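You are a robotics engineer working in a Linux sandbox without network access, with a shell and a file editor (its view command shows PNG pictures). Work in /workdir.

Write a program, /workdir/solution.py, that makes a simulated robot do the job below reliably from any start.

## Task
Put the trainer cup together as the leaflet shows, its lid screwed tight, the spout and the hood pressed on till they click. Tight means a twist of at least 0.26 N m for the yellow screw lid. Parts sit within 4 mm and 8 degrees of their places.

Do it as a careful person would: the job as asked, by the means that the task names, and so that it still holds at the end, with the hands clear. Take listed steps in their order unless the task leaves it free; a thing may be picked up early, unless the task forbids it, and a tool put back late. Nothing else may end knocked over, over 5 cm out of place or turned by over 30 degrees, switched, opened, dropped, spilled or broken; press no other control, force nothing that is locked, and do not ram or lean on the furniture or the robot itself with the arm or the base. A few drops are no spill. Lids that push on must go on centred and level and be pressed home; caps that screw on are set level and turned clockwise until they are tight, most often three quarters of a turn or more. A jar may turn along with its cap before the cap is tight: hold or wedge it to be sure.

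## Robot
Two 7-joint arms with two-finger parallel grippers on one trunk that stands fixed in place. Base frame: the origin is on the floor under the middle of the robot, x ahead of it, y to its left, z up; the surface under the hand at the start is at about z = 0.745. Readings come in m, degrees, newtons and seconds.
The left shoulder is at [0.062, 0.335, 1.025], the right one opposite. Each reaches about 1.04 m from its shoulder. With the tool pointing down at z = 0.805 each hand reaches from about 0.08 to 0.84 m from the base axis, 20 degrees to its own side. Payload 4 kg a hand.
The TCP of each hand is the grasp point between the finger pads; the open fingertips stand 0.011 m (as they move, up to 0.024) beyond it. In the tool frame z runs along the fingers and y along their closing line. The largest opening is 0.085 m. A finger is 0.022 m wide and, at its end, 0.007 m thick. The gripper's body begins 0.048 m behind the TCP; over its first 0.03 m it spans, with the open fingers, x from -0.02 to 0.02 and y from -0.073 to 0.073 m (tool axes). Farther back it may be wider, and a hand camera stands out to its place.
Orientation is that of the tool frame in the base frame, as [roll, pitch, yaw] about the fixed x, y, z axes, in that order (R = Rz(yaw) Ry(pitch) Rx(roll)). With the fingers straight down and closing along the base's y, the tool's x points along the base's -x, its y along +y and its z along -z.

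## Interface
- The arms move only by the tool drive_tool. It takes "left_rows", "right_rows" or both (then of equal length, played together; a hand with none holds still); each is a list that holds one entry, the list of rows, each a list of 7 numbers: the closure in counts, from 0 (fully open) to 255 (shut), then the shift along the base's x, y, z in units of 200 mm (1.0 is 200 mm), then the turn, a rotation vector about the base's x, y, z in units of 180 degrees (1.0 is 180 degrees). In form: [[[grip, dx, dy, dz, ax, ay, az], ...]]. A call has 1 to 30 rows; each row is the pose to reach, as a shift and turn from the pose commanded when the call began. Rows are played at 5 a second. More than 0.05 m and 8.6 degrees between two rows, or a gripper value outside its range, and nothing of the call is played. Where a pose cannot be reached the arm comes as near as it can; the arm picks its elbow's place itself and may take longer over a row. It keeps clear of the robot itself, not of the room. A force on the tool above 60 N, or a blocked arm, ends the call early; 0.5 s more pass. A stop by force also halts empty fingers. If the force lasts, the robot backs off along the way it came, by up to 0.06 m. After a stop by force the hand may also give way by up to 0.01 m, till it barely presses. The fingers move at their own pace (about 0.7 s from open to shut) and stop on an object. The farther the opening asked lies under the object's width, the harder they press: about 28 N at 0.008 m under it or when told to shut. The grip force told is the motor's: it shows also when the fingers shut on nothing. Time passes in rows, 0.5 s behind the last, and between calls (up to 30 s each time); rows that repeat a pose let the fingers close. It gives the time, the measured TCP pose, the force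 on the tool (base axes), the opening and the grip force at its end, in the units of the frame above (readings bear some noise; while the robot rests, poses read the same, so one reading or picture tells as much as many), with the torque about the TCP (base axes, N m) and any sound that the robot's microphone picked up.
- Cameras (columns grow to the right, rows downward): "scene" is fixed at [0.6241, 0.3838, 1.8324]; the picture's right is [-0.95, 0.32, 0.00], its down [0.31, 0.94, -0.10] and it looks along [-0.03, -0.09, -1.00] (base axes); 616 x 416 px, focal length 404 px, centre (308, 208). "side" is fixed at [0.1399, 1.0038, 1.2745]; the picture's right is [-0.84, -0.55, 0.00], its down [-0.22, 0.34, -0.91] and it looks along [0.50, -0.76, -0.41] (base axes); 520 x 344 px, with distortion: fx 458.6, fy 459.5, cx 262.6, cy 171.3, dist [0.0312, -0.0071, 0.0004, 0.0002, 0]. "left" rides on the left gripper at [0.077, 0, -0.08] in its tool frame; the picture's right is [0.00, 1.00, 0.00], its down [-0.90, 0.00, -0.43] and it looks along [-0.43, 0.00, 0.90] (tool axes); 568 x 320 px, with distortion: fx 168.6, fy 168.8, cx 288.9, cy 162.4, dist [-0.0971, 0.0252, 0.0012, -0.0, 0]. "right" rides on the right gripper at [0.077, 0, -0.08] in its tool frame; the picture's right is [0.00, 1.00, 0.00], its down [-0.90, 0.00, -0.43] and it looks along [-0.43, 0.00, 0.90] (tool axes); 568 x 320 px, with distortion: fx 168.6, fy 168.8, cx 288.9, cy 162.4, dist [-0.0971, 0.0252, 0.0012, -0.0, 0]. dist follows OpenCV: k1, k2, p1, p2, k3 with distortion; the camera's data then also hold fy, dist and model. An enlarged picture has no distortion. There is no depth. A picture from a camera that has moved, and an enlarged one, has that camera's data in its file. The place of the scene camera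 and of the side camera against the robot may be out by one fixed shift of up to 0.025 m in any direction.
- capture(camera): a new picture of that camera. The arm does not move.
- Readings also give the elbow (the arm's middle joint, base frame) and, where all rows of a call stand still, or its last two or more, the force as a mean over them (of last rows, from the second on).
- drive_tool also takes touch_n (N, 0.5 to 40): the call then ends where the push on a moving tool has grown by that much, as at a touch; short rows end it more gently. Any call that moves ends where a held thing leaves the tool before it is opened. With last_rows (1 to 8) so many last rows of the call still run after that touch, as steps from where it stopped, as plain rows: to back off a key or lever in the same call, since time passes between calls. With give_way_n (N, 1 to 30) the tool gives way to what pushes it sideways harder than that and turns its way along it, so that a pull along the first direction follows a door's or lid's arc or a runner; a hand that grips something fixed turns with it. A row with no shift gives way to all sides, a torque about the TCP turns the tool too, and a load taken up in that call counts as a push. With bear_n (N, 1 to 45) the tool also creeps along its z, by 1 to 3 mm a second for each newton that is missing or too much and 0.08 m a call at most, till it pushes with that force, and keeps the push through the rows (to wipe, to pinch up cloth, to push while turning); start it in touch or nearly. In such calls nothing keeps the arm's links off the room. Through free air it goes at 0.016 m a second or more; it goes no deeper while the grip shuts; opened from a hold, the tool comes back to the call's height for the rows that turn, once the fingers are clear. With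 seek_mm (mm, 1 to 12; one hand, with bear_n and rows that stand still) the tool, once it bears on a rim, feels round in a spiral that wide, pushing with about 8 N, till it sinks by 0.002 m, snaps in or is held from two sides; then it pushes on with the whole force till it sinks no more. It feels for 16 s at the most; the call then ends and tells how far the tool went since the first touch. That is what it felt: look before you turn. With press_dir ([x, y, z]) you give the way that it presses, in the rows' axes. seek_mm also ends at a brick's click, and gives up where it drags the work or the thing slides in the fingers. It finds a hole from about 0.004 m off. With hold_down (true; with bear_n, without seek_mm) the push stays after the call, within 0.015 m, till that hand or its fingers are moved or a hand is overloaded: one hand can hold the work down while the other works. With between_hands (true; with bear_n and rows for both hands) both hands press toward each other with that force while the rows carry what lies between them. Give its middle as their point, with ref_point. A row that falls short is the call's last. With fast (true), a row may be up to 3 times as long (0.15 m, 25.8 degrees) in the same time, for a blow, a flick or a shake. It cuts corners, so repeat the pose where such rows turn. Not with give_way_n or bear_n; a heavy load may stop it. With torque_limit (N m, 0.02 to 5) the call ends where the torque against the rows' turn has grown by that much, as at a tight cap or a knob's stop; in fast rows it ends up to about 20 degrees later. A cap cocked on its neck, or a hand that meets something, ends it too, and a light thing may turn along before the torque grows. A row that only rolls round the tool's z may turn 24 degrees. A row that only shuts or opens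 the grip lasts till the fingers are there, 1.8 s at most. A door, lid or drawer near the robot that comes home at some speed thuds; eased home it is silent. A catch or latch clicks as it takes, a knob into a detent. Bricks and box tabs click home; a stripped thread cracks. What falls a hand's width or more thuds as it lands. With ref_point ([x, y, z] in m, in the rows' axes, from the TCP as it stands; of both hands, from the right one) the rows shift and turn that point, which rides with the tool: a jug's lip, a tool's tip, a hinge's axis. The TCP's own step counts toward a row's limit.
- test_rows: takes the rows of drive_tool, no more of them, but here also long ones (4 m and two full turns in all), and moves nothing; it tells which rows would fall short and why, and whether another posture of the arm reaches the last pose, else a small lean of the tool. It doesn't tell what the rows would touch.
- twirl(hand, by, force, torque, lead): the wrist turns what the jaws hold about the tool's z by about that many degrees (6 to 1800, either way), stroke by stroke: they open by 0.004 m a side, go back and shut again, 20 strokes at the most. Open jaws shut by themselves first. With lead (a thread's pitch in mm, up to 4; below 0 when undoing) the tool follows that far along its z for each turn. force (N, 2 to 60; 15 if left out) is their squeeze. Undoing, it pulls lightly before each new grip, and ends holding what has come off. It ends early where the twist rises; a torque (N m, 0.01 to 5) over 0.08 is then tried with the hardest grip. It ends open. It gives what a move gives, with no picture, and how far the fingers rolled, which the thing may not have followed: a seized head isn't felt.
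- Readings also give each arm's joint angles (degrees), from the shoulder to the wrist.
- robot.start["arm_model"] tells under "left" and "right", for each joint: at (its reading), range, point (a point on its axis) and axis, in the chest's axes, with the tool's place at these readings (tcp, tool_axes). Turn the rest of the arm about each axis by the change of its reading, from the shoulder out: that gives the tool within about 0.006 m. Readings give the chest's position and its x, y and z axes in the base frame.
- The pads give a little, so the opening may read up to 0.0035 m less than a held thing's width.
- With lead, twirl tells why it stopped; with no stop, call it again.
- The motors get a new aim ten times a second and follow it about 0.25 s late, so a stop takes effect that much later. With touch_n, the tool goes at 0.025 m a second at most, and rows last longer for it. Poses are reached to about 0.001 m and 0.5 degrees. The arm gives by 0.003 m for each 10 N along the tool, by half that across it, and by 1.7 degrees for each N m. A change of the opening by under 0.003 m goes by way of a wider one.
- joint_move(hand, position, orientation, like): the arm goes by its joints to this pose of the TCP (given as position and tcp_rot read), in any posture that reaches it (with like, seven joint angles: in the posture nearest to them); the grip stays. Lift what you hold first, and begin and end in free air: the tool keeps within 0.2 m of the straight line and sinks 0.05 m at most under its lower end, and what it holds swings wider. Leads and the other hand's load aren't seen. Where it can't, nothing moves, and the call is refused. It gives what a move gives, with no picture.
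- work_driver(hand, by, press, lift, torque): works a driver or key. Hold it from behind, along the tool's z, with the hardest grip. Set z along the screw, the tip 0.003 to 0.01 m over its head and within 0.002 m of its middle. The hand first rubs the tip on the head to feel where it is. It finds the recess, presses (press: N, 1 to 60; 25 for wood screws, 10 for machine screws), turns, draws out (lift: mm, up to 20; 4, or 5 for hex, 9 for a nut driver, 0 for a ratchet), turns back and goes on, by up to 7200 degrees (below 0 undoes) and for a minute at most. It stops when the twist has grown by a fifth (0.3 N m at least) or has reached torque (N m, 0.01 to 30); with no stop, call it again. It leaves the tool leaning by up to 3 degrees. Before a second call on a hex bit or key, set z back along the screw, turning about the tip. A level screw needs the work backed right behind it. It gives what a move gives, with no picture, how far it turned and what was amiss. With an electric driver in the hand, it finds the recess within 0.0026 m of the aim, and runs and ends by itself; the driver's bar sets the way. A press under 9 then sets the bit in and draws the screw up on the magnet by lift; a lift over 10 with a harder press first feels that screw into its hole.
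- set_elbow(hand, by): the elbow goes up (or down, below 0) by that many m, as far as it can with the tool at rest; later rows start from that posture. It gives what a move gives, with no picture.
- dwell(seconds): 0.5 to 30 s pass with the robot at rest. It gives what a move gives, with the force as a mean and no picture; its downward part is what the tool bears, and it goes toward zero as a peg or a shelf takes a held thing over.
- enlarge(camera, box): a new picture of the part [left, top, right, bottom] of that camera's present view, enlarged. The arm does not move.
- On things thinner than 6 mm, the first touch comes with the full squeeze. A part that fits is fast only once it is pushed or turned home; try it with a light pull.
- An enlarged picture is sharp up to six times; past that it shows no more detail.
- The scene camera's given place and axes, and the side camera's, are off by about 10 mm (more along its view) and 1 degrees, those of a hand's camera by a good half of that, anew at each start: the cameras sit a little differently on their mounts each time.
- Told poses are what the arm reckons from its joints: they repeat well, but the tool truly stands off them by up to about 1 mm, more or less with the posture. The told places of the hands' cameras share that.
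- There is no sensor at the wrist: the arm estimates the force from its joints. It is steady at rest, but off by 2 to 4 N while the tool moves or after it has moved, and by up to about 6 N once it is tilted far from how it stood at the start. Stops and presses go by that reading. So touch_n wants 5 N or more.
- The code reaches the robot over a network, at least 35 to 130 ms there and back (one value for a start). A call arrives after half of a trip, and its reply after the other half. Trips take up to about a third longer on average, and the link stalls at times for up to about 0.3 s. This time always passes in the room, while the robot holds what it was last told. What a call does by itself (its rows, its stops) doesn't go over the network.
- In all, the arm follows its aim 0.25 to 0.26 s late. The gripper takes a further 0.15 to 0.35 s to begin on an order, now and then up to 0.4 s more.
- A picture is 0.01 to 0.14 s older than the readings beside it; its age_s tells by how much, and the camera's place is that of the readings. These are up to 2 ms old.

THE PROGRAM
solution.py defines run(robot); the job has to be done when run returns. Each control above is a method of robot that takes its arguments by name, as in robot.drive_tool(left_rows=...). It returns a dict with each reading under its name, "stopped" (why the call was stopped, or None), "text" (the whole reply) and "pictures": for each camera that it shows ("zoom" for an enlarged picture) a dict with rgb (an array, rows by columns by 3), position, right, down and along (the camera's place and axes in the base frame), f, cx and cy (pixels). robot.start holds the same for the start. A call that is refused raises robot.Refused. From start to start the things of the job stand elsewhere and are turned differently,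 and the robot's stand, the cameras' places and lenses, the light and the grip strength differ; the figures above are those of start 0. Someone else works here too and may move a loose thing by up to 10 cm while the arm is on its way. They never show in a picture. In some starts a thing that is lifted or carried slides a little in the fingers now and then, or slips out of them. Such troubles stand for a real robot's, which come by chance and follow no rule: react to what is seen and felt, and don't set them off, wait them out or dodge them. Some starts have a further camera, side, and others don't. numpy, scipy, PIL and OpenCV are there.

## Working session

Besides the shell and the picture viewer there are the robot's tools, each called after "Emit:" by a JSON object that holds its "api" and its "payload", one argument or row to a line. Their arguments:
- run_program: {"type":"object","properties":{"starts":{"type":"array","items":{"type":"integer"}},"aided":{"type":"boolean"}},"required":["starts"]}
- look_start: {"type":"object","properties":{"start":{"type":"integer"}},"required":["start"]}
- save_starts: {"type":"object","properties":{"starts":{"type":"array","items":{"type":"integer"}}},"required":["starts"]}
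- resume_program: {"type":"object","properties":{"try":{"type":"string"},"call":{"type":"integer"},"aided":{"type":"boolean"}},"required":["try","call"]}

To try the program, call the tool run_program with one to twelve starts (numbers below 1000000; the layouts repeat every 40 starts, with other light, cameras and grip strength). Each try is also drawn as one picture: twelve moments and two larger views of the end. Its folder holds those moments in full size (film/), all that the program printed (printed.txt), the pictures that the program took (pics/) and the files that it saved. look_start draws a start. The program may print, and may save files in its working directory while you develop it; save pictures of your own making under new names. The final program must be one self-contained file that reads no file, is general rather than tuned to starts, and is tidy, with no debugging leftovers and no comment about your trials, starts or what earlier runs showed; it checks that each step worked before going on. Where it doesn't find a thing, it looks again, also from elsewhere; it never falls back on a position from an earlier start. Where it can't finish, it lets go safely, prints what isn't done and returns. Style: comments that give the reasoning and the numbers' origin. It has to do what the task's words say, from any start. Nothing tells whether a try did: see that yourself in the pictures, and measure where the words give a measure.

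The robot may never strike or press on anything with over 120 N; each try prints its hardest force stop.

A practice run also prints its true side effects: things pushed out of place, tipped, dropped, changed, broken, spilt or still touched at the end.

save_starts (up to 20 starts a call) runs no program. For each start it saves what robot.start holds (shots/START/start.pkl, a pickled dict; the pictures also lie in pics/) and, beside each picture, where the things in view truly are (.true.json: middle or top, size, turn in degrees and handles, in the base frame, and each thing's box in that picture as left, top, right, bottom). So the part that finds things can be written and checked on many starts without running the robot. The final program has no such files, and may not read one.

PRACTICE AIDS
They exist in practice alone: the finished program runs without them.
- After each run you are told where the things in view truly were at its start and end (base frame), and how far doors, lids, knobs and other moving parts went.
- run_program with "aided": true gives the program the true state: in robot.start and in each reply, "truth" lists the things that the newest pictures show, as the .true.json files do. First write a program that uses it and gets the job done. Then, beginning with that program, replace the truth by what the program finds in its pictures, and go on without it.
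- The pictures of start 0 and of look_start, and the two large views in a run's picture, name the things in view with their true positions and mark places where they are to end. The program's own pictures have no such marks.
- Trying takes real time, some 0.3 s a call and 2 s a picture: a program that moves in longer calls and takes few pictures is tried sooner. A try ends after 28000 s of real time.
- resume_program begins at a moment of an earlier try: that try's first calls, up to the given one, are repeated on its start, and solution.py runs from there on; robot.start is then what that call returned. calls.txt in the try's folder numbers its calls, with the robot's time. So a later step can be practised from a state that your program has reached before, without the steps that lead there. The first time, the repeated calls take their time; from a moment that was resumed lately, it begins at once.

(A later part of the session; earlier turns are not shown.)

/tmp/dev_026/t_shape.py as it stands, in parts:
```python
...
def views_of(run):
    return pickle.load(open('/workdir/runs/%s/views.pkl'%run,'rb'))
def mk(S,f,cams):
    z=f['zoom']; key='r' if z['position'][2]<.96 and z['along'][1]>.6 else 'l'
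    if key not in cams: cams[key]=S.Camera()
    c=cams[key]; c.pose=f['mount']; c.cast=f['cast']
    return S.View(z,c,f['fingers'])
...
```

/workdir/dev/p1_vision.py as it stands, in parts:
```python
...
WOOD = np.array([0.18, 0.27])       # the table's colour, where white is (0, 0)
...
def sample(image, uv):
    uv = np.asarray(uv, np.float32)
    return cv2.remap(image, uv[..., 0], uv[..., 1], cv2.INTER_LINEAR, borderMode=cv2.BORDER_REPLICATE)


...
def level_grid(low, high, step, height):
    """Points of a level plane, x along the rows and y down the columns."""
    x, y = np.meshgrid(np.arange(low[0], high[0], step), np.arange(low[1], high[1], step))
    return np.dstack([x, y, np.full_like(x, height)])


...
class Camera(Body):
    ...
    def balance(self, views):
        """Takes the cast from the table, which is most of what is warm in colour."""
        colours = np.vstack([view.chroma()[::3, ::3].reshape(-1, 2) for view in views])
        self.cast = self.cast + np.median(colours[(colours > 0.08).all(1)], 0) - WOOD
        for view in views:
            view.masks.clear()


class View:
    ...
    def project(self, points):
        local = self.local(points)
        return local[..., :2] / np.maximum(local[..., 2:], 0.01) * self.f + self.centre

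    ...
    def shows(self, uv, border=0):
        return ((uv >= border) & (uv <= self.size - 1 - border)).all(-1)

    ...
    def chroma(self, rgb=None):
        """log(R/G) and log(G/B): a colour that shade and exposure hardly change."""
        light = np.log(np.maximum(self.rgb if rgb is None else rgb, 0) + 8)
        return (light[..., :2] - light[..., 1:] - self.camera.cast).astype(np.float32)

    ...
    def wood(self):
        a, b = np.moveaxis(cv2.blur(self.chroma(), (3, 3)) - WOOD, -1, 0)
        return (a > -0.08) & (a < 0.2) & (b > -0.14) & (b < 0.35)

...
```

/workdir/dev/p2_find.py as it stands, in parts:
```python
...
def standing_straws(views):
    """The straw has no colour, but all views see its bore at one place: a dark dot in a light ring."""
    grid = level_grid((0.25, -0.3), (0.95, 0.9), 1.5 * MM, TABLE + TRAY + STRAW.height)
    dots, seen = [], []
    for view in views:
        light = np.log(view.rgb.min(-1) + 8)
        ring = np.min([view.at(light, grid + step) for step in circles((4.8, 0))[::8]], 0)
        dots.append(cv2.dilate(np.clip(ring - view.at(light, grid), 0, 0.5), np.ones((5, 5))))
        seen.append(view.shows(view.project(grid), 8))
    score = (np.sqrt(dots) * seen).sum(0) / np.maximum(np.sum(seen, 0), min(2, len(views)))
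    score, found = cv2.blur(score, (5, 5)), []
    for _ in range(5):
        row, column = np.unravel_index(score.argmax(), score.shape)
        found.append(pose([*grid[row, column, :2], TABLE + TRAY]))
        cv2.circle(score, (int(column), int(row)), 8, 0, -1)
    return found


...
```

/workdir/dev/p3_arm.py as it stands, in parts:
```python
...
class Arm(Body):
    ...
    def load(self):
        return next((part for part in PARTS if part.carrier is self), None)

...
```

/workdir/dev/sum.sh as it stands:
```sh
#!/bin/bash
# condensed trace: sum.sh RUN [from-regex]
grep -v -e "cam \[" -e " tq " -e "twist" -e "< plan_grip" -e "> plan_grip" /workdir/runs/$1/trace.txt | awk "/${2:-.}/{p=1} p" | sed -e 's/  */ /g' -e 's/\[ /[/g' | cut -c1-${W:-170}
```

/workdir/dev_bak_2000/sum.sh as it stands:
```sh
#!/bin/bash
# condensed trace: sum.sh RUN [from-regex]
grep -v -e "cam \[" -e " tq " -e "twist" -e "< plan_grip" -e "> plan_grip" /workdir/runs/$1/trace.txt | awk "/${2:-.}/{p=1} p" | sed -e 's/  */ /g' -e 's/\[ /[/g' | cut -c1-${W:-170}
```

```bash
cd /workdir && W=200 dev/sum.sh 037_start121 "place_cup" | head -90
```

```text
 25.5 #14 > place_cup
 25.5 #14 > pick cup
 25.5 #14 > stand_up cup
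 36.6 #15 . drive l 13 [500.4 175. 948.2] o62.5 g0 F [1.7 -1.2 0.4] q [14 27 -7 91 4 63 -3] 
 36.6 #16 locate cup 0.95 [500.4 175.1 745. ] lean 0 err[0.4 -1.9 0. ] tilt 0.1/0 yaw -0.0/128.0 
 36.6 #16 locate fruit basket 0.93 [432.6 312.6 747.3] lean 0 err[1.6 -1.4 1.8] tilt 0.0/0 
 36.6 #16 locate seal ring 0.71 [428.6 -6.2 747.7] lean 10 err[-2.5 -6.2 0.6] tilt 10.0/10 
 36.6 #16 locate spout 1.00 [418.7 147.8 746.3] lean 0 err[1.7 -2.2 1.3] tilt 0.0/0 
 36.6 #16 locate hood 0.96 [607.8 -35.8 749. ] lean 0 err[1.8 -5.8 0. ] tilt 0.0/0 
 36.6 #17 FIT 2 cu0.96
 36.6 #17 cup [501.7 174.7 749.1] lean 0.2 err[1.7 -2.5 4.1] tilt 0.2/0 yaw 0.0/128.0 
 38.4 #18 . drive l 3 [502.2 175.8 886.4] o62.5 g0 F [-0.6 -0.9 -0.3] q [15 32 -7 96 5 53 -3] 
 40.6 #19 . drive l 8 {'touch_n': 6} [502.1 175.6 861.3] o62.5 g0 F [0.1 0.2 0.5] q [15 34 -7 98 5 49 -4] 
 40.6 #19 > close_on cup
 40.6 #20 FIT 3 cu0.91
 40.6 #20 cup [501.2 174.8 749.2] lean 0.2 err[1.2 -2.4 4.2] tilt 0.2/0 yaw 0.0/128.0 
 42.3 #21 . drive l 2 [502. 175.4 860.8] o47.5 g37 F [-0.1 0.3 1.3] q [15 34 -7 97 5 50 -3] 
 43.3 #22 . drive l 2 [502.3 176. 881.6] o47.5 g37 F [-0.4 -0.7 0.1] q [14 32 -7 96 5 53 -3] 
 43.3 #22 < close_on True
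 43.3 #22 > choose_site
 43.3 #22 ! choose_site Trouble('there is no free place for the cup')
 43.3 #22 ! place_cup Trouble('there is no free place for the cup')
 43.3 #22 > recover
 43.3 #22 > withdraw
 44.7 #23 . drive l 3 [502.4 175.2 901.4] o47.5 g37 F [0.8 -0.4 -0.1] q [14 30 -7 94 4 56 -3] 
 46.1 #24 . drive l 4 [501.5 175.4 1039.7] o47.5 g37 F [0.2 -0.5 -1. ] q [14 23 -8 79 3 79 -2] 
 48.0 #25 . joint l 0 [480. 400.3 1040.4] o47.5 g37 F [1. -0.1 1. ] q [-7 17 4 88 -1 76 1] 
 48.0 #25 > park_right
 48.0 #25 > place_cup
 48.0 #25 > choose_site
 48.0 #25 ! choose_site Trouble('there is no free place for the cup')
 48.0 #25 ! place_cup Trouble('there is no free place for the cup')
 48.0 #25 > recover
 48.0 #25 > withdraw
 49.3 #26 . drive l 3 [479.9 400. 1060. ] o47.5 g37 F [1.7 -0.6 -0.7] q [-6 16 4 85 -1 79 1] 
 50.0 #27 . drive l 1 [479.7 400.1 1040.2] o47.5 g37 F [1.3 -1.1 0.5] q [-6 17 4 88 -1 76 1] 
 50.8 #28 . joint l 0 [479.7 400.1 1039.9] o47.5 g37 F [1.4 -0.9 0.2] q [-6 17 4 88 -1 76 1] 
 50.8 #28 > park_right
 50.8 #28 > set_down cup
 50.8 #28 > choose_spot cup
 50.8 #28 < choose_spot [576. 282. 857.] b-120 t0
 50.8 #28 > swoop [576. 282. 881.] b-120 t0
 53.6 #29 . drive l 3 [479.8 400.1 1060.2] o47.5 g38 F [1.2 0.2 -0.6] q [-6 16 4 85 -1 79 1] 
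 54.4 #30 . drive l 1 [479.8 400.1 1040.1] o47.5 g37 F [-1.1 -1. -0.7] q [-6 17 4 88 -1 76 1] 
 60.9 #31 . joint l 0 [575.3 281.5 1040.1] o47.5 g37 F [0.6 -1.2 1.3] q [4 29 -2 68 1 82 114] 
 63.5 #32 . drive l 9 [576. 281.4 880.6] o47.5 g37 F [0.8 -1.6 -0.1] q [4 37 -3 86 2 57 113] 
 65.5 #33 . drive l 8 {'touch_n': 6} [576.3 281.8 861.1] o47.5 g37 F [0.4 -1. 1.1] q [4 39 -2 87 2 54 114] stopped in row 8 (left hand): the force on the tool changed by as much as was asked; the c 
 67.0 #34 . drive l 2 [576.4 281.8 861.1] o62.8 g0 F [0.4 -0.9 0.6] q [4 39 -2 87 2 54 114] 
 68.3 #35 . drive l 4 [576.6 281.9 911.7] o62.8 g0 F [-0.6 0.1 0. ] q [4 35 -2 83 2 62 114] 
 68.3 #35 > withdraw
 69.7 #36 . drive l 3 [576.2 280.9 930.9] o62.8 g0 F [-0.7 -0.8 1.1] q [4 34 -2 81 2 65 114] 
 70.9 #37 . drive l 3 [576.1 281.8 1039.4] o62.8 g0 F [0.9 0.4 1.1] q [3 30 -3 68 2 82 114] 
 77.4 #38 . joint l 0 [480.3 399.9 1039.9] o62.8 g0 F [1.5 -0.9 3. ] q [-8 17 2 88 -1 76 0] 
 77.4 #38 > place_cup
 77.4 #38 > pick cup
 77.4 #38 > stand_up cup
 80.4 #39 . drive l 10 [575.9 281.7 952.3] o62.8 g0 F [0. -0.2 0.6] q [2 33 -5 79 3 68 -2] 
 80.4 #40 locate cup 0.87 [577.9 282.3 745. ] lean 0 err[1. -1.7 0. ] tilt 0.0/0 yaw -0.0/28.0 
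 80.4 #40 locate fruit basket 0.96 [432.7 312.4 746.3] lean 0 err[1.7 -1.6 0.8] tilt 0.0/0 
 80.4 #40 locate spout 0.00 [416.1 148.8 743.2] lean 0 err[-0.8 -1.2 -1.8] tilt 0.1/0 
 80.4 #41 FIT 4 cu0.91
 80.4 #41 cup [579.3 281.9 749.1] lean 0.1 err[2.3 -2.2 4.1] tilt 0.1/0 yaw -100.2/28.0 
 82.1 #42 . drive l 3 [579.3 283.4 885.9] o62.8 g0 F [1.2 -1.1 0.8] q [2 37 -4 84 3 59 -2] 
 84.3 #43 . drive l 8 {'touch_n': 6} [580.3 283.2 861.3] o62.8 g0 F [-0.7 -2.8 1.9] q [3 39 -4 86 3 55 -2] 
 84.3 #43 > close_on cup
 84.3 #44 FIT 5 cu0.91
 84.3 #44 cup [579.1 282. 749.5] lean 0.2 err[2. -2.2 4.5] tilt 0.2/0 yaw -100.2/28.0 
 86.6 #45 . drive l 2 [580.4 283.2 861.7] o47.5 g43 F [1.1 -1.9 0.5] q [3 39 -4 86 3 55 -2] 
 87.6 #46 . drive l 2 [579.7 283.4 881.8] o47.5 g43 F [0. 0.6 0. ] q [2 38 -4 85 3 58 -2] 
 87.6 #46 < close_on True
 87.6 #46 > choose_site
 87.6 #46 ! choose_site Trouble('there is no free place for the cup')
 87.6 #46 ! place_cup Trouble('there is no free place for the cup')
 87.6 #46 > recover
 87.6 #46 > withdraw
 88.8 #47 . drive l 3 [579.9 283.4 901.6] o47.5 g43 F [-0.1 -0.3 0.5] q [2 36 -4 83 3 61 -2] 
 90.2 #48 . drive l 4 [579.6 283.6 1040.7] o47.5 g43 F [0.1 -0.2 -0.2] q [3 30 -4 67 2 83 -1] 
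 92.0 #49 . joint l 0 [479.9 400. 1040.1] o47.5 g43 F [0.4 -2.5 0.1] q [-9 17 1 88 0 75 0] 
 92.0 #49 > park_right
 92.0 #49 > set_down cup
 92.0 #49 > choose_spot cup
 92.0 #49 < choose_spot [575. 281. 858.] b-120 t0
 92.0 #49 > swoop [575. 281. 882.] b-120 t0
 94.9 #50 . drive l 3 [479.8 400. 1060.5] o47.5 g43 F [0. -0.1 -0.8] q [-9 16 1 85 0 79 0] 
 95.7 #51 . drive l 1 [479.9 400. 1040.1] o47.5 g43 F [1.2 -3.2 0.7] q [-9 17 1 88 0 75 0] 
 102.2 #52 . joint l 0 [575.5 281.5 1040.2] o47.5 g43 F [-0.7 0.3 -0.5] q [4 29 -2 68 1 82 114] 
 104.7 #53 . drive l 9 [575. 280.4 881.5] o47.5 g43 F [0.2 0.3 0.1] q [4 37 -2 86 1 57 114] 
 106.9 #54 . drive l 8 {'touch_n': 6} [575.5 279.8 861.4] o47.5 g43 F [0.5 -0.8 1.4] q [4 38 -2 87 2 54 113] stopped in row 8 (left hand): the force on the tool changed by as much as was asked; the c 
 108.3 #55 . drive l 2 [575.5 279.8 861.5] o62.8 g0 F [0.4 0.1 1.4] q [4 38 -2 87 2 54 113] 
 109.7 #56 . drive l 4 [575.3 279.9 911.5] o62.8 g0 F [0. -0.5 0.5] q [4 35 -3 84 2 62 113] 
```

View /workdir/runs/037_start121/film.png

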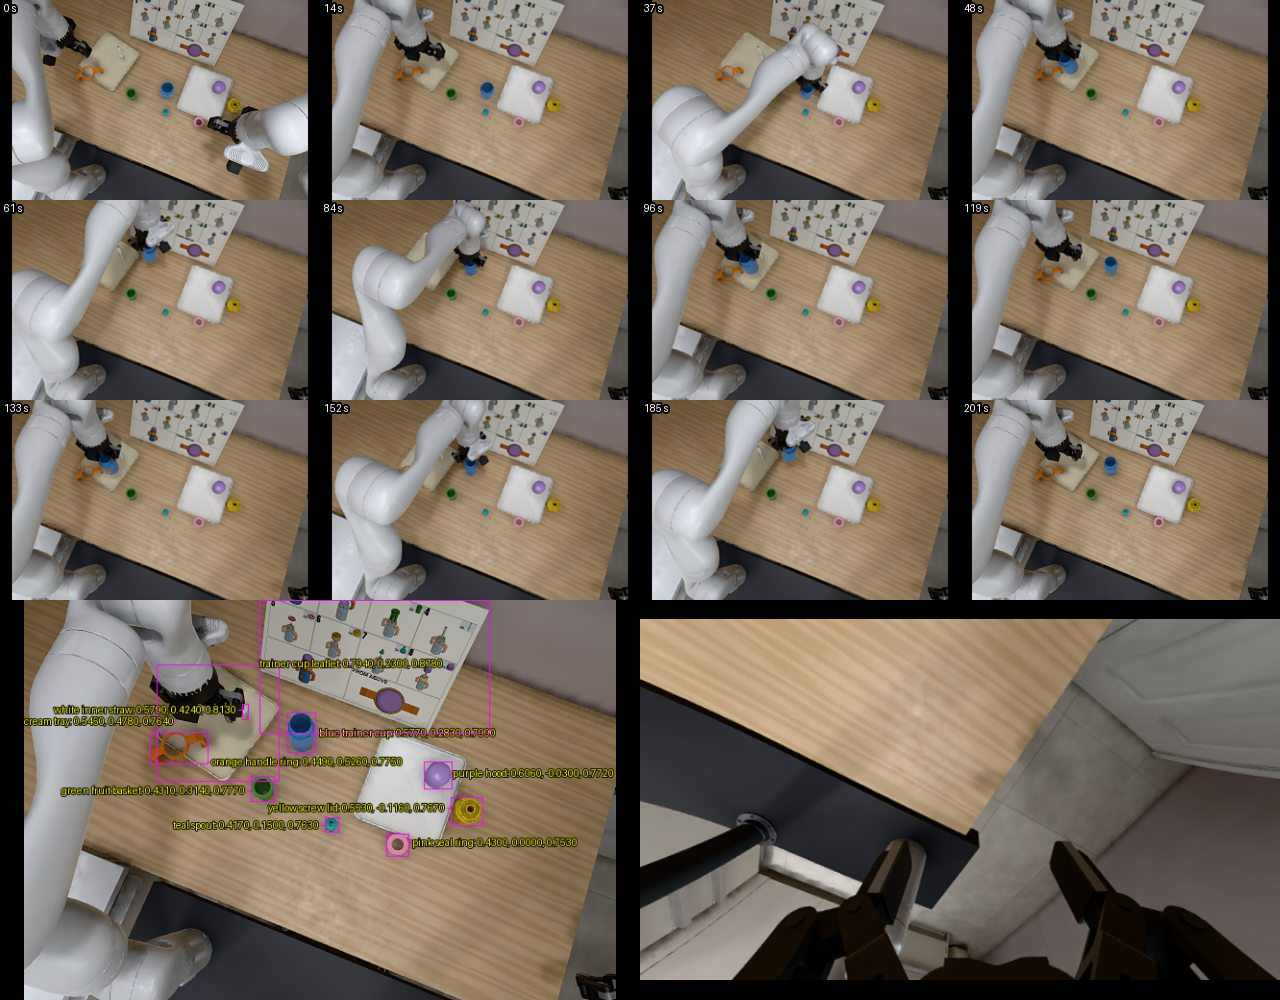

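```bash
cd /workdir && sed -n 1,40p dev/t_find.py; sed -n 1,30p dev/t_shape.py; cat /tmp/ik.py | head -30; diff <(sed -n '/def bare_wood/,/def choose_spot/p;/def choose_site/,/def place_cup/p' dev/p4_job.py) <(sed -n '/def bare_wood/,/def choose_spot/p;/def choose_site/,/def place_cup/p' dev_bak_2000/p4_job.py)
```

```text
import sys,glob,pickle,time; sys.path.insert(0,'/workdir/dev')
import numpy as np
from tools import sheet
import types
def load(*files):
    S=types.ModuleType('S'); exec(''.join(open('/workdir/dev/'+f).read() for f in files),S.__dict__); return S
N={'cup':'blue trainer cup','handle ring':'orange handle ring','fruit basket':'green fruit basket','straw':'white inner straw','seal ring':'pink seal ring','screw lid':'yellow screw lid','spout':'teal spout','hood':'purple hood'}
np.set_printoptions(precision=2,suppress=True,linewidth=200)
if __name__=='__main__':
  for f in sorted(glob.glob('/workdir/runs/008_start*/log.pkl')):
    S=load('p1_vision.py','p2_find.py'); L=pickle.load(open(f,'rb')); t0=time.time()
    cam=S.Camera(); views=[S.View(e['zoom'],cam,[S.circles((5,0),(5,5))]) for e in L if e['tag'].startswith('survey')]; cam.balance(views)
    tr=L[0]['truth']
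    ok=[p for p in S.PARTS if p is not S.STRAW and S.locate(p,views)]
    for p in ok: p.pose[2,3]=S.TABLE+.002
    sights=[s for p in ok for s in S.in_sight(views,p)]
    sh=S.fit(sights,{cam:S.spread(5,.5),**{p:S.table_spread(p) for p in ok}})
    t1=time.time(); S.locate(S.STRAW,views)
    out=[]
    for p in S.PARTS:
        t=tr.get(N[p.name])
        if t is None: out.append('?'); continue
        out.append('%s'%((p.middle()-t['centre'])*1000).round().astype(int) if p.known else 'MISSING '+p.name)
    print(f[-15:-8],'%.1f %.1f'%(t1-t0,time.time()-t1),cam.pose[:3,3]*1000,S.turn_vector(cam.pose[:3,:3]),' '.join(out).replace('  ',' '),'minshare %.2f'%min(sh))
import sys; sys.path.insert(0,'/workdir/dev')
from t_find import *
import cv2
def views_of(run):
    return pickle.load(open('/workdir/runs/%s/views.pkl'%run,'rb'))
def mk(S,f,cams):
    z=f['zoom']; key='r' if z['position'][2]<.96 and z['along'][1]>.6 else 'l'
    if key not in cams: cams[key]=S.Camera()
    c=cams[key]; c.pose=f['mount']; c.cast=f['cast']
    return S.View(z,c,f['fingers'])
def rect(S,v,c,half,z0,z1,scale=6):
    """picture rectified to the plane y=c[1]"""
    x,z=np.meshgrid(np.arange(-half,half,1/scale)*1e-3,np.arange(z1,z0,-1/scale)*1e-3)
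    P=np.dstack([x+c[0],np.full_like(x,c[1]),z+c[2]])
    im=np.clip(S.sample(v.rgb,v.project(P)),0,255).astype('u1')
    for h in range(int(np.ceil(z0/2))*2,int(z1),2):
        r=int((z1-h)*scale); cv2.line(im,(0,r),(18 if h%10==0 else 8,r),(255,0,0),1)
        if h%10==0: cv2.putText(im,str(h),(20,r+4),0,.4,(255,0,0))
    return im
if __name__=='__main__':
    S=load('p1_vision.py','p2_find.py'); F=views_of('019_start41'); cams={}; ims=[]
    for f in F:
        if f['n'] in (100,103,108,111,127):
            v=mk(S,f,cams); t=f['truth']['white inner straw']; c=np.array(t['centre'])-(0,0,.0645)
            ims.append(rect(S,v,c,20,-20,70,7))
    cv2.imwrite('/tmp/a.png',np.hstack(ims)[...,::-1])
import sys; sys.path.insert(0,'/workdir/dev')
from t_find import *
S=load('p1_vision.py','p2_find.py','p3_arm.py','p4_job.py')
class R: start=pickle.load(open('/workdir/shots/1/start.pkl','rb'))
J=S.Job(R); L=J.left; print(L.shoulder)
for T,sw in ((S.READY[0],0),(S.pose((0.43,0.377,0.99),S.tool_axes(-123,53)),45),(S.pose((0.43,0.377,0.99),S.tool_axes(-123,53)),75),(S.pose((0.494,0.345,0.778),S.tool_axes(-100,60)),50),(S.pose((0.332,0.194,1.0),S.tool_axes(30,49)),0),(S.pose((0.27,0.246,1.04),S.tool_axes(0,0)),0),(S.pose((0.7,0.2,.8),S.tool_axes(0,50)),0)):
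    print(L.posture(T,sw).round(),L.strain(T,sw),L.swivel_for(T))
7a8,58
>     # ------------------------------------------------------------ righting a fallen part
> 
>     def plan_side_grip(self, part):
>         """The TCP's pose in a fallen part's frame: with room, and turning it as far up as can be."""
>         x, z, width = np.multiply(SIDE_GRIP[part], MM)
>         columns = [c for c in self.columns(without=part) if distance(c, part.position()) < 0.35]
>         points, shut, floor = hand_points(width + PLAY), hand_points(width), part.lowest() + 0.5 * MM
>         rolls, sides = ((90, -90), (x, -x)) if part is RING else (range(0, 360, 10), (0,))
>         slants = (-120, -105, -90, -75, -60, 60, 75, 90, 105, 120, 135, 150, 165, 180)
>         # Where on the pads it is held (mm along the tool's x, and from their end): flat things near a corner.
>         holds = (0, 8), (0, 4), (7, 3.5), (-7, 3.5)
>         best = (-np.inf, None)
>         for side, roll, slant, (across, depth) in product(sides, rolls, slants, holds):
>             axes = tool_axes(roll, slant)
>             grip = pose((side, 0, z) - axes @ (across * MM, 0, fingertip(width) - depth * MM), axes)
>             T = part.place() @ grip
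>             before = T @ pose(-0.09 * UP)
>             if T[2, 2] < -0.5 and carry(T, shut)[:, 2].min() > floor and self.left.reaches(T, before):
>                 free = room(np.vstack([carry(T, points), carry(before, points)]), columns, 0.012)
>                 rest, tilt = best_rest(part, slant)
>                 score = free / MM + depth - rest / 10 - abs(tilt) / 10 - 30 * abs(T[2, 1])
>                 best = max(best, (score, grip), key=lambda choice: choice[0])
>         if best[1] is None:
>             raise Trouble(f"the fallen {part.name} is out of reach")
>         return best[1]
> 
>     def turn_over(self, part):
>         """Takes a fallen part from its side and puts it down further up. True if it is kept in the hand."""
>         left, width = self.left, SIDE_GRIP[part][2] * MM
>         grip = self.plan_side_grip(part)
>         left.set_fingers(width + PLAY, wait=False)
>         self.travel(part.place() @ grip @ pose(-0.09 * UP), rest=3)
>         part.lost = True
>         if fit([(self.close_up(part), part)], {part: spread((8, 8, 0), (0, 0, 8))})[0] < 0.4:
>             return False
>         left.aim(left.pose)
>         left.move(part.place() @ grip @ pose(-0.05 * UP), step=0.02)
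>         left.drive(part.place() @ grip, step=5 * MM, rest=2, touch_n=6)
>         if not left.grasp(width):
>             left.set_fingers(width + PLAY)
>             left.move(left.goal @ pose(-0.05 * UP), step=0.02)
>             return False
>         part.put(part.place(), left)
>         part.lost, self.turning = False, True
>         left.move(moved(left.goal, UP * 0.02), step=0.012)
>         if part is STRAW and best_rest(part, slant_of(part.pose))[0] == 0:      # it cannot stand by itself
>             self.turning = False
>             return True
>         self.set_down(part)
>         return False
> 
```

```bash
cd /workdir && cat > /tmp/w.py <<'EOF'
import sys; sys.path.insert(0,'/workdir/dev')
from t_shape import *
S=load('p1_vision.py','p2_find.py','p3_arm.py','p4_job.py')
F=views_of(sys.argv[1]); cams={}
views=[mk(S,f,cams) for f in F[:8]]
cams['l'].cast=F[8]['cast']; cams['l'].pose=F[8]['mount']; print(cams['l'].cast)
ims=[]
for v in views[4:]:
    im=np.clip(v.rgb,0,255).astype('u1'); w=v.wood(); o=im.copy(); o[~w]=(255,0,255)
    ims.append(np.hstack([im,o]))
cv2.imwrite('/tmp/a.png',np.vstack(ims)[...,::-1])
v=views[6]
for p in ((0.3,0.2),(0.3,0.15),(0.3,0.1),(0.3,0.25),(0.33,0.2),(0.25,0.2)):
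  for v in views[4:]:
    uv=v.project(np.array([*p,.745])); 
    if v.shows(uv): print(p,S.sample(v.chroma(),uv[None,None])[0,0],S.sample(v.rgb,uv[None,None])[0,0])
EOF
python3 /tmp/w.py 037_start121
```

```text
[-0.07  0.04]
(0.3, 0.2) [0.1  0.12] [141.84 137.96 116.53]
(0.3, 0.2) [0.1  0.11] [156.77 152.62 130.06]
(0.3, 0.2) [0.1  0.12] [168.52 164.2  139.4 ]
(0.3, 0.15) [0.09 0.11] [140.86 137.5  117.46]
(0.3, 0.15) [0.09 0.1 ] [157.93 155.64 134.26]
(0.3, 0.15) [0.09 0.11] [167.01 164.54 140.18]
(0.3, 0.1) [0.1  0.11] [139.75 135.75 115.28]
(0.3, 0.1) [0.1  0.12] [155.36 151.44 128.37]
(0.3, 0.1) [0.09 0.1 ] [156.91 153.57 133.17]
(0.3, 0.1) [0.1 0.1] [167.3  162.95 140.68]
(0.3, 0.25) [0.1  0.12] [141.   136.89 114.98]
(0.3, 0.25) [0.1  0.13] [157.54 152.93 127.72]
(0.3, 0.25) [0.1  0.13] [166.87 161.93 135.66]
(0.33, 0.2) [0.1  0.12] [140.5  136.59 115.5 ]
(0.33, 0.2) [0.1  0.12] [157.34 152.48 129.19]
(0.33, 0.2) [0.1  0.11] [168.53 163.48 139.92]
(0.25, 0.2) [0.11 0.14] [135.95 130.45 107.18]
(0.25, 0.2) [0.11 0.14] [151.92 145.63 120.44]
(0.25, 0.2) [0.11 0.15] [161.49 155.15 127.57]
```

View /tmp/a.png

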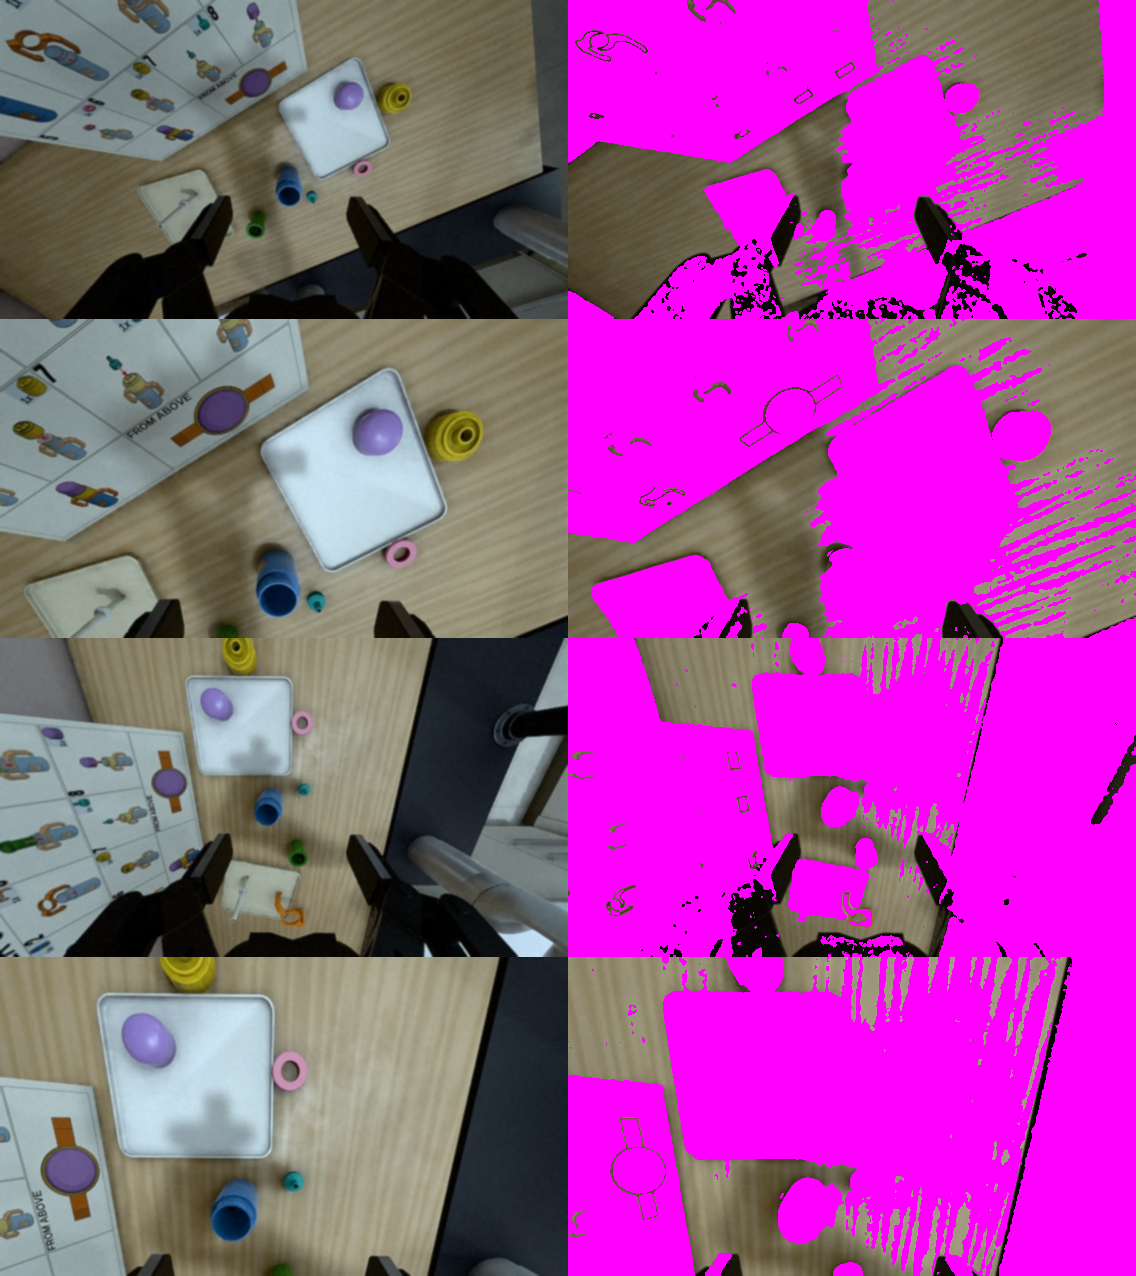

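```bash
cd /workdir && ls runs | grep -E "^0(2[3-9]|3)" | tr '\n' ' '; python3 - <<'EOF'
import json,glob,collections
c=collections.Counter(); sz=collections.defaultdict(set)
for f in glob.glob('/workdir/shots/*/pics/*scene*.true.json'):
    d=json.load(open(f))
    d=d if isinstance(d,list) else d.get('things',d)
    for t in d:
        c[t['name']]+=1
        if 'tray' in t['name'] or 'leaf' in t['name']: sz[t['name']].add(tuple(t.get('size',[])))
print(c); print({k:list(v)[:6] for k,v in sz.items()})
print([t for t in d if 'tray' in t['name']])
EOF
```

```text
023_start81 023_start82 023_start83 023_start84 023_start85 023_start86 024_start43 025_start84 026_start81 026_start82 026_start83 026_start85 026_start87 026_start88 026_start89 026_start90 027_start100 027_start101 027_start102 027_start91 027_start92 027_start93 027_start94 027_start95 027_start96 027_start97 027_start98 027_start99 028_start96 029_start96 030_start103 030_start104 030_start105 030_start106 030_start107 030_start108 030_start109 030_start110 030_start111 030_start112 030_start113 030_start93 031_start103 031_start104 031_start105 031_start106 031_start107 031_start108 031_start109 031_start110 031_start111 031_start112 031_start113 031_start93 032_start111 033_start111 034_start114 035_start115 035_start116 035_start117 035_start118 035_start119 035_start120 036_start1 037_start121 Counter({'blue trainer cup': 40, 'orange handle ring': 40, 'green fruit basket': 40, 'white inner straw': 40, 'pink seal ring': 40, 'yellow screw lid': 40, 'teal spout': 40, 'purple hood': 40, 'cream tray': 36, 'white tray': 31, 'trainer cup leaflet': 7})
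{'cream tray': [(0.2, 0.22, 0.039)], 'white tray': [(0.2, 0.22, 0.012)], 'trainer cup leaflet': [(0.42, 0.193, 0.265)]}
[{'name': 'cream tray', 'centre': [0.661, 0.445, 0.764], 'size': [0.2, 0.22, 0.039], 'yaw': -90.0, 'tilt': 0, 'foot_top_z': [0.745, 0.784], 'box': [327, 117, 421, 207]}]
```

```bash
cd /workdir && cat > dev/t_wood.py <<'EOF'
import sys; sys.path.insert(0,'/workdir/dev')
from t_shape import *
import os
def survey_of(S,run):
    F=views_of(run); cams={}
    if len(F)<10: return None
    views=[mk(S,f,cams) for f in F[:8]]
    cams['l'].cast=F[8]['cast']; cams['l'].pose=F[8]['mount']
    return views,F[7]['truth'],F
def runs():
    seen=set()
    for f in sorted(glob.glob('/workdir/runs/0*/views.pkl')):
        run=f.split('/')[-2]; n=run.split('start')[1]
        if int(run[:3])>=23 and n not in seen and int(run[:3]) not in (24,25,28,29,30,32,33,36): seen.add(n); yield run
if __name__=='__main__':
  S=load('p1_vision.py','p2_find.py','p3_arm.py','p4_job.py'); D={}
  for run in runs():
    r=survey_of(S,run)
    if not r: continue
    views,tr,F=r; out=run[4:]+' cast%s'%views[0].camera.cast
    if 'cream tray' not in tr or 'white tray' not in tr: print(run,'no truth'); continue
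    tx=min(tr['cream tray']['centre'][0],tr['white tray']['centre'][0])
    D[run]={}
    for name,grid in [('strip',S.level_grid((tx-.33,.0),(tx-.2,.35),.004,.745))]+[(n,S.level_grid(np.array(tr[n]['centre'][:2])-.06,np.array(tr[n]['centre'][:2])+.06,.004,.749)) for n in ('cream tray','white tray')]:
        c=[]
        for v in views:
            uv=v.project(grid); ok=v.shows(uv); ch=S.sample(cv2.blur(v.chroma(),(3,3)),uv); rgb=S.sample(v.rgb,uv)
            ok&=rgb.max(-1)>50
            c.append(np.c_[ch[ok],rgb[ok]])
        c=np.vstack(c); D[run][name]=c
        out+=' | %s %s'%(name[:5],np.percentile(c[:,:2],[5,50] if name=='strip' else [50],axis=0).ravel())
    print(out)
  pickle.dump(D,open('/tmp/wood.pkl','wb'))
EOF
python3 dev/t_wood.py
```

```text
start81 cast[0.02 0.05] | strip [0.14 0.18 0.15 0.22] | cream [0.06 0.14] | white [ 0.01 -0.  ]
start82 cast[-0.   -0.02] | strip [0.14 0.19 0.17 0.24] | cream [0.07 0.16] | white [0.02 0.03]
start83 cast[ 0.04 -0.  ] | strip [0.09 0.18 0.15 0.23] | cream [0.04 0.15] | white [-0.03  0.02]
start84 cast[0.01 0.08] | strip [0.14 0.18 0.16 0.22] | cream [0.06 0.14] | white [0.01 0.  ]
start85 cast[0.06 0.04] | strip [0.14 0.22 0.17 0.26] | cream [0.06 0.16] | white [0.02 0.03]
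start86 cast[-0.01 -0.07] | strip [0.14 0.2  0.16 0.24] | cream [0.07 0.17] | white [0.02 0.05]
start87 cast[0.03 0.01] | strip [0.14 0.18 0.16 0.23] | cream [0.06 0.18] | white [0.02 0.03]
start88 cast[0.03 0.04] | strip [0.14 0.19 0.16 0.24] | cream [0.06 0.15] | white [0.02 0.02]
start89 cast[ 0.   -0.01] | strip [0.14 0.18 0.16 0.22] | cream [0.06 0.16] | white [0.02 0.03]
start90 cast[0.01 0.01] | strip [0.14 0.19 0.16 0.23] | cream [0.08 0.16] | white [0.02 0.03]
start100 cast[0.06 0.02] | strip [0.15 0.21 0.17 0.26] | cream [0.07 0.18] | white [0.03 0.04]
start101 cast[0.07 0.03] | strip [0.15 0.22 0.17 0.26] | cream [0.07 0.18] | white [0.03 0.05]
start102 cast[0.04 0.03] | strip [0.13 0.18 0.16 0.23] | cream [0.06 0.15] | white [0.01 0.02]
start91 cast[0.03 0.02] | strip [0.14 0.19 0.17 0.24] | cream [0.07 0.17] | white [0.02 0.03]
start92 cast[0.01 0.02] | strip [0.14 0.18 0.16 0.24] | cream [0.07 0.17] | white [0.02 0.01]
start93 cast[0.03 0.01] | strip [0.14 0.18 0.16 0.23] | cream [0.06 0.16] | white [0.01 0.02]
start94 cast[-0.01 -0.06] | strip [0.14 0.19 0.16 0.23] | cream [0.05 0.17] | white [0.02 0.04]
start95 cast[0.01 0.01] | strip [0.13 0.17 0.16 0.23] | cream [0.06 0.16] | white [0.02 0.01]
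start96 cast[0.07 0.02] | strip [0.15 0.21 0.17 0.25] | cream [0.07 0.17] | white [0.03 0.04]
start97 cast[0.09 0.05] | strip [0.16 0.22 0.18 0.26] | cream [0.08 0.18] | white [0.01 0.05]
start98 cast[ 0.   -0.05] | strip [0.13 0.18 0.16 0.23] | cream [0.06 0.17] | white [0.01 0.04]
start99 cast[ 0.02 -0.01] | strip [0.14 0.18 0.16 0.23] | cream [0.07 0.16] | white [0.01 0.02]
start103 cast[0.03 0.04] | strip [0.14 0.18 0.16 0.22] | cream [0.07 0.16] | white [0.01 0.02]
start104 cast[ 0.01 -0.06] | strip [0.14 0.2  0.16 0.24] | cream [0.07 0.17] | white [0.02 0.05]
start105 cast[0.05 0.03] | strip [0.14 0.2  0.16 0.24] | cream [0.06 0.17] | white [0.02 0.04]
start106 cast[-0.03 -0.06] | strip [0.14 0.19 0.16 0.23] | cream [0.07 0.16] | white [0.02 0.03]
start107 cast[0.02 0.04] | strip [0.14 0.19 0.16 0.23] | cream [0.07 0.14] | white [0.02 0.01]
start108 cast[-0.   -0.03] | strip [0.14 0.2  0.16 0.24] | cream [0.07 0.15] | white [0.01 0.03]
start109 cast[-0.    0.01] | strip [0.14 0.18 0.16 0.24] | cream [0.06 0.15] | white [0.02 0.02]
start110 cast[ 0.05 -0.  ] | strip [0.13 0.19 0.16 0.24] | cream [0.07 0.16] | white [0.02 0.02]
start111 cast[0.02 0.01] | strip [0.13 0.18 0.16 0.23] | cream [0.06 0.16] | white [0.02 0.03]
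start112 cast[0.01 0.04] | strip [0.14 0.19 0.16 0.23] | cream [0.06 0.15] | white [0.02 0.01]
start113 cast[-0.01  0.03] | strip [0.13 0.18 0.16 0.23] | cream [0.06 0.14] | white [ 0.01 -0.01]
start114 cast[0.02 0.01] | strip [0.14 0.18 0.16 0.22] | cream [0.07 0.16] | white [0.01 0.02]
start115 cast[0.07 0.03] | strip [0.15 0.2  0.17 0.25] | cream [0.07 0.17] | white [0.02 0.04]
start116 cast[0.01 0.01] | strip [0.14 0.19 0.16 0.24] | cream [0.07 0.16] | white [0.02 0.01]
start117 cast[-0.04 -0.03] | strip [0.14 0.19 0.16 0.23] | cream [0.07 0.16] | white [0.02 0.02]
start118 cast[-0.01 -0.07] | strip [0.14 0.2  0.16 0.24] | cream [0.07 0.17] | white [0.02 0.04]
start119 cast[0.04 0.03] | strip [0.15 0.2  0.16 0.24] | cream [0.06 0.16] | white [0.03 0.03]
start120 cast[0.02 0.02] | strip [0.14 0.19 0.16 0.23] | cream [0.06 0.15] | white [0.01 0.02]
start121 cast[-0.07  0.04] | strip [0.08 0.08 0.1  0.12] | cream [0.01 0.04] | white [-0.04 -0.09]
```

```bash
cd /workdir && python3 - <<'EOF'
p='dev/p1_vision.py'; s=open(p).read()
old=s[s.index('        """Takes the cast from the table'):s.index('        for view in views:\n            view.masks.clear()')]
new='''        """Takes the cast from the table, which fills about half of the views and is their warmest colour."""
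        colours = np.vstack([view.chroma()[::3, ::3].reshape(-1, 2) for view in views])
        wood = np.percentile(colours, 75, axis=0)
        for _ in range(4):      # all that is nearer to white than to the wood is left out
            wood = np.median(colours[(colours > wood - WOOD + 0.08).all(1)], 0)
        self.cast = self.cast + wood - WOOD
'''
s=s.replace(old,new); open(p,'w').write(s)
EOF
cat > /tmp/bal.py <<'EOF'
import sys; sys.path.insert(0,'/workdir/dev')
from t_wood import *
S=load('p1_vision.py','p2_find.py','p3_arm.py','p4_job.py')
for run in runs():
    r=survey_of(S,run)
    if not r: continue
    views,tr,F=r; cam=views[0].camera; old=cam.cast.copy(); res=[]
    for start in ((0,0),(.2,.2),(-.2,-.2),(.2,-.2)):
        cam.cast=np.array(start,float); cam.balance(views); res.append(cam.cast.copy())
    out=run[4:]+' L old %s new %s spread %.3f'%(old,res[0],np.ptp(res,axis=0).max())
    R=[i for i,f in enumerate(F) if f['zoom']['position'][2]<.96 and f['zoom']['along'][1]>.6]
    if len(R)>2:
        cams={}; v=mk(S,F[R[0]],cams); c=cams['r']; c.cast=np.zeros(2); c.balance([v]); out+=' | R old %s new %s'%(F[R[2]]['cast'],c.cast)
    print(out)
EOF
python3 /tmp/bal.py
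```

```text
start81 L old [0.02 0.05] new [0.03 0.05] spread 0.000
start82 L old [-0.   -0.02] new [-0.   -0.02] spread 0.000
start83 L old [ 0.04 -0.  ] new [0.04 0.  ] spread 0.000
start84 L old [0.01 0.08] new [0.01 0.09] spread 0.000 | R old [-0.01  0.03] new [-0.    0.04]
start85 L old [0.06 0.04] new [0.06 0.06] spread 0.000
start86 L old [-0.01 -0.07] new [-0.02 -0.07] spread 0.000 | R old [-0.03 -0.08] new [-0.09 -0.26]
start87 L old [0.03 0.01] new [0.03 0.02] spread 0.000 | R old [ 0.01 -0.  ] new [0.01 0.  ]
start88 L old [0.03 0.04] new [0.03 0.05] spread 0.000 | R old [-0.01 -0.  ] new [-0.02 -0.03]
start89 L old [ 0.   -0.01] new [ 0.   -0.01] spread 0.000 | R old [-0.03 -0.02] new [-0.04 -0.02]
start90 L old [0.01 0.01] new [0.01 0.02] spread 0.000 | R old [0. 0.] new [0.01 0.02]
start100 L old [0.06 0.02] new [0.07 0.04] spread 0.000 | R old [ 0.02 -0.  ] new [0.02 0.  ]
start101 L old [0.07 0.03] new [0.08 0.06] spread 0.000 | R old [ 0.06 -0.04] new [0.08 0.03]
start102 L old [0.04 0.03] new [0.05 0.04] spread 0.000 | R old [ 0.04 -0.03] new [0.05 0.04]
start91 L old [0.03 0.02] new [0.03 0.02] spread 0.000 | R old [ 0. -0.] new [-0. -0.]
start92 L old [0.01 0.02] new [0.01 0.02] spread 0.000 | R old [ 0.02 -0.11] new [ 0.03 -0.07]
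start93 L old [0.03 0.01] new [0.03 0.02] spread 0.000 | R old [-0.08 -0.01] new [-0.09 -0.04]
start94 L old [-0.01 -0.06] new [-0.01 -0.06] spread 0.000 | R old [ 0.01 -0.04] new [-0.01 -0.16]
start95 L old [0.01 0.01] new [0.01 0.02] spread 0.000 | R old [0.   0.01] new [0.01 0.02]
start96 L old [0.07 0.02] new [0.09 0.05] spread 0.000 | R old [-0.05 -0.04] new [-0.06 -0.05]
start97 L old [0.09 0.05] new [0.1  0.09] spread 0.000 | R old [ 0.03 -0.07] new [0.06 0.06]
start98 L old [ 0.   -0.05] new [ 0.   -0.05] spread 0.000 | R old [ 0.01 -0.05] new [ 0.01 -0.05]
start99 L old [ 0.02 -0.01] new [ 0.02 -0.  ] spread 0.000 | R old [ 0.01 -0.02] new [ 0.01 -0.04]
start103 L old [0.03 0.04] new [0.03 0.05] spread 0.000 | R old [ 0.01 -0.1 ] new [ 0.01 -0.09]
start104 L old [ 0.01 -0.06] new [ 0.01 -0.06] spread 0.000 | R old [ 0.01 -0.06] new [-0.08 -0.25]
start105 L old [0.05 0.03] new [0.05 0.04] spread 0.000 | R old [0.   0.01] new [0.   0.01]
start106 L old [-0.03 -0.06] new [-0.03 -0.06] spread 0.000 | R old [ 0.01 -0.04] new [ 0.01 -0.05]
start107 L old [0.02 0.04] new [0.02 0.05] spread 0.000 | R old [-0.03  0.02] new [-0.03  0.02]
start108 L old [-0.   -0.03] new [-0.01 -0.03] spread 0.000 | R old [ 0.02 -0.02] new [ 0.02 -0.02]
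start109 L old [-0.    0.01] new [-0.    0.01] spread 0.000 | R old [ 0.01 -0.01] new [ 0.01 -0.01]
start110 L old [ 0.05 -0.  ] new [0.05 0.01] spread 0.000 | R old [ 0.05 -0.03] new [ 0.05 -0.03]
start111 L old [0.02 0.01] new [0.02 0.01] spread 0.000
start112 L old [0.01 0.04] new [0.01 0.05] spread 0.000 | R old [ 0.01 -0.11] new [ 0.01 -0.11]
start113 L old [-0.01  0.03] new [-0.01  0.03] spread 0.000 | R old [ 0.02 -0.  ] new [0.04 0.06]
start114 L old [0.02 0.01] new [0.02 0.02] spread 0.000 | R old [0.02 0.02] new [0.02 0.02]
start115 L old [0.07 0.03] new [0.09 0.06] spread 0.000 | R old [0.09 0.1 ] new [0.09 0.1 ]
start116 L old [0.01 0.01] new [0.01 0.02] spread 0.000 | R old [0.03 0.04] new [0.03 0.04]
start117 L old [-0.04 -0.03] new [-0.04 -0.04] spread 0.000 | R old [0.03 0.02] new [0.03 0.02]
start118 L old [-0.01 -0.07] new [-0.01 -0.07] spread 0.000 | R old [ 0.05 -0.04] new [ 0.05 -0.04]
start119 L old [0.04 0.03] new [0.04 0.04] spread 0.000 | R old [0.09 0.06] new [0.09 0.06]
start120 L old [0.02 0.02] new [0.02 0.02] spread 0.000 | R old [0.03 0.03] new [0.03 0.04]
start121 L old [-0.07  0.04] new [-0.12 -0.06] spread 0.000
```

```bash
cd /workdir && cat > /tmp/bal2.py <<'EOF'
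import sys; sys.path.insert(0,'/workdir/dev')
from t_wood import *
S=load('p1_vision.py','p2_find.py','p3_arm.py','p4_job.py'); ims=[]
for run in runs():
    if int(run[:3])<34: continue
    F=views_of(run)
    R=[i for i,f in enumerate(F) if f['zoom']['position'][2]<.96 and f['zoom']['along'][1]>.6]
    if len(R)>2:
        cams={}; v=mk(S,F[R[0]],cams); c=cams['r']; c.cast=np.zeros(2); c.balance([v]); ims.append(cv2.resize(F[R[0]]['zoom']['rgb'],(426,240))); print(run,v.wood().mean())
ims+= [ims[0]*0]*(9-len(ims))
cv2.imwrite('/tmp/a.png',np.vstack([np.hstack(ims[i:i+3]) for i in (0,3,6)])[...,::-1])
EOF
python3 /tmp/bal2.py
```

```text
034_start114 0.6435162700339971
035_start115 0.593613404565323
035_start116 0.5493951167821979
035_start117 0.6514912358161509
035_start118 0.6903560863614288
035_start119 0.6230241953287121
035_start120 0.5578778312508279
```

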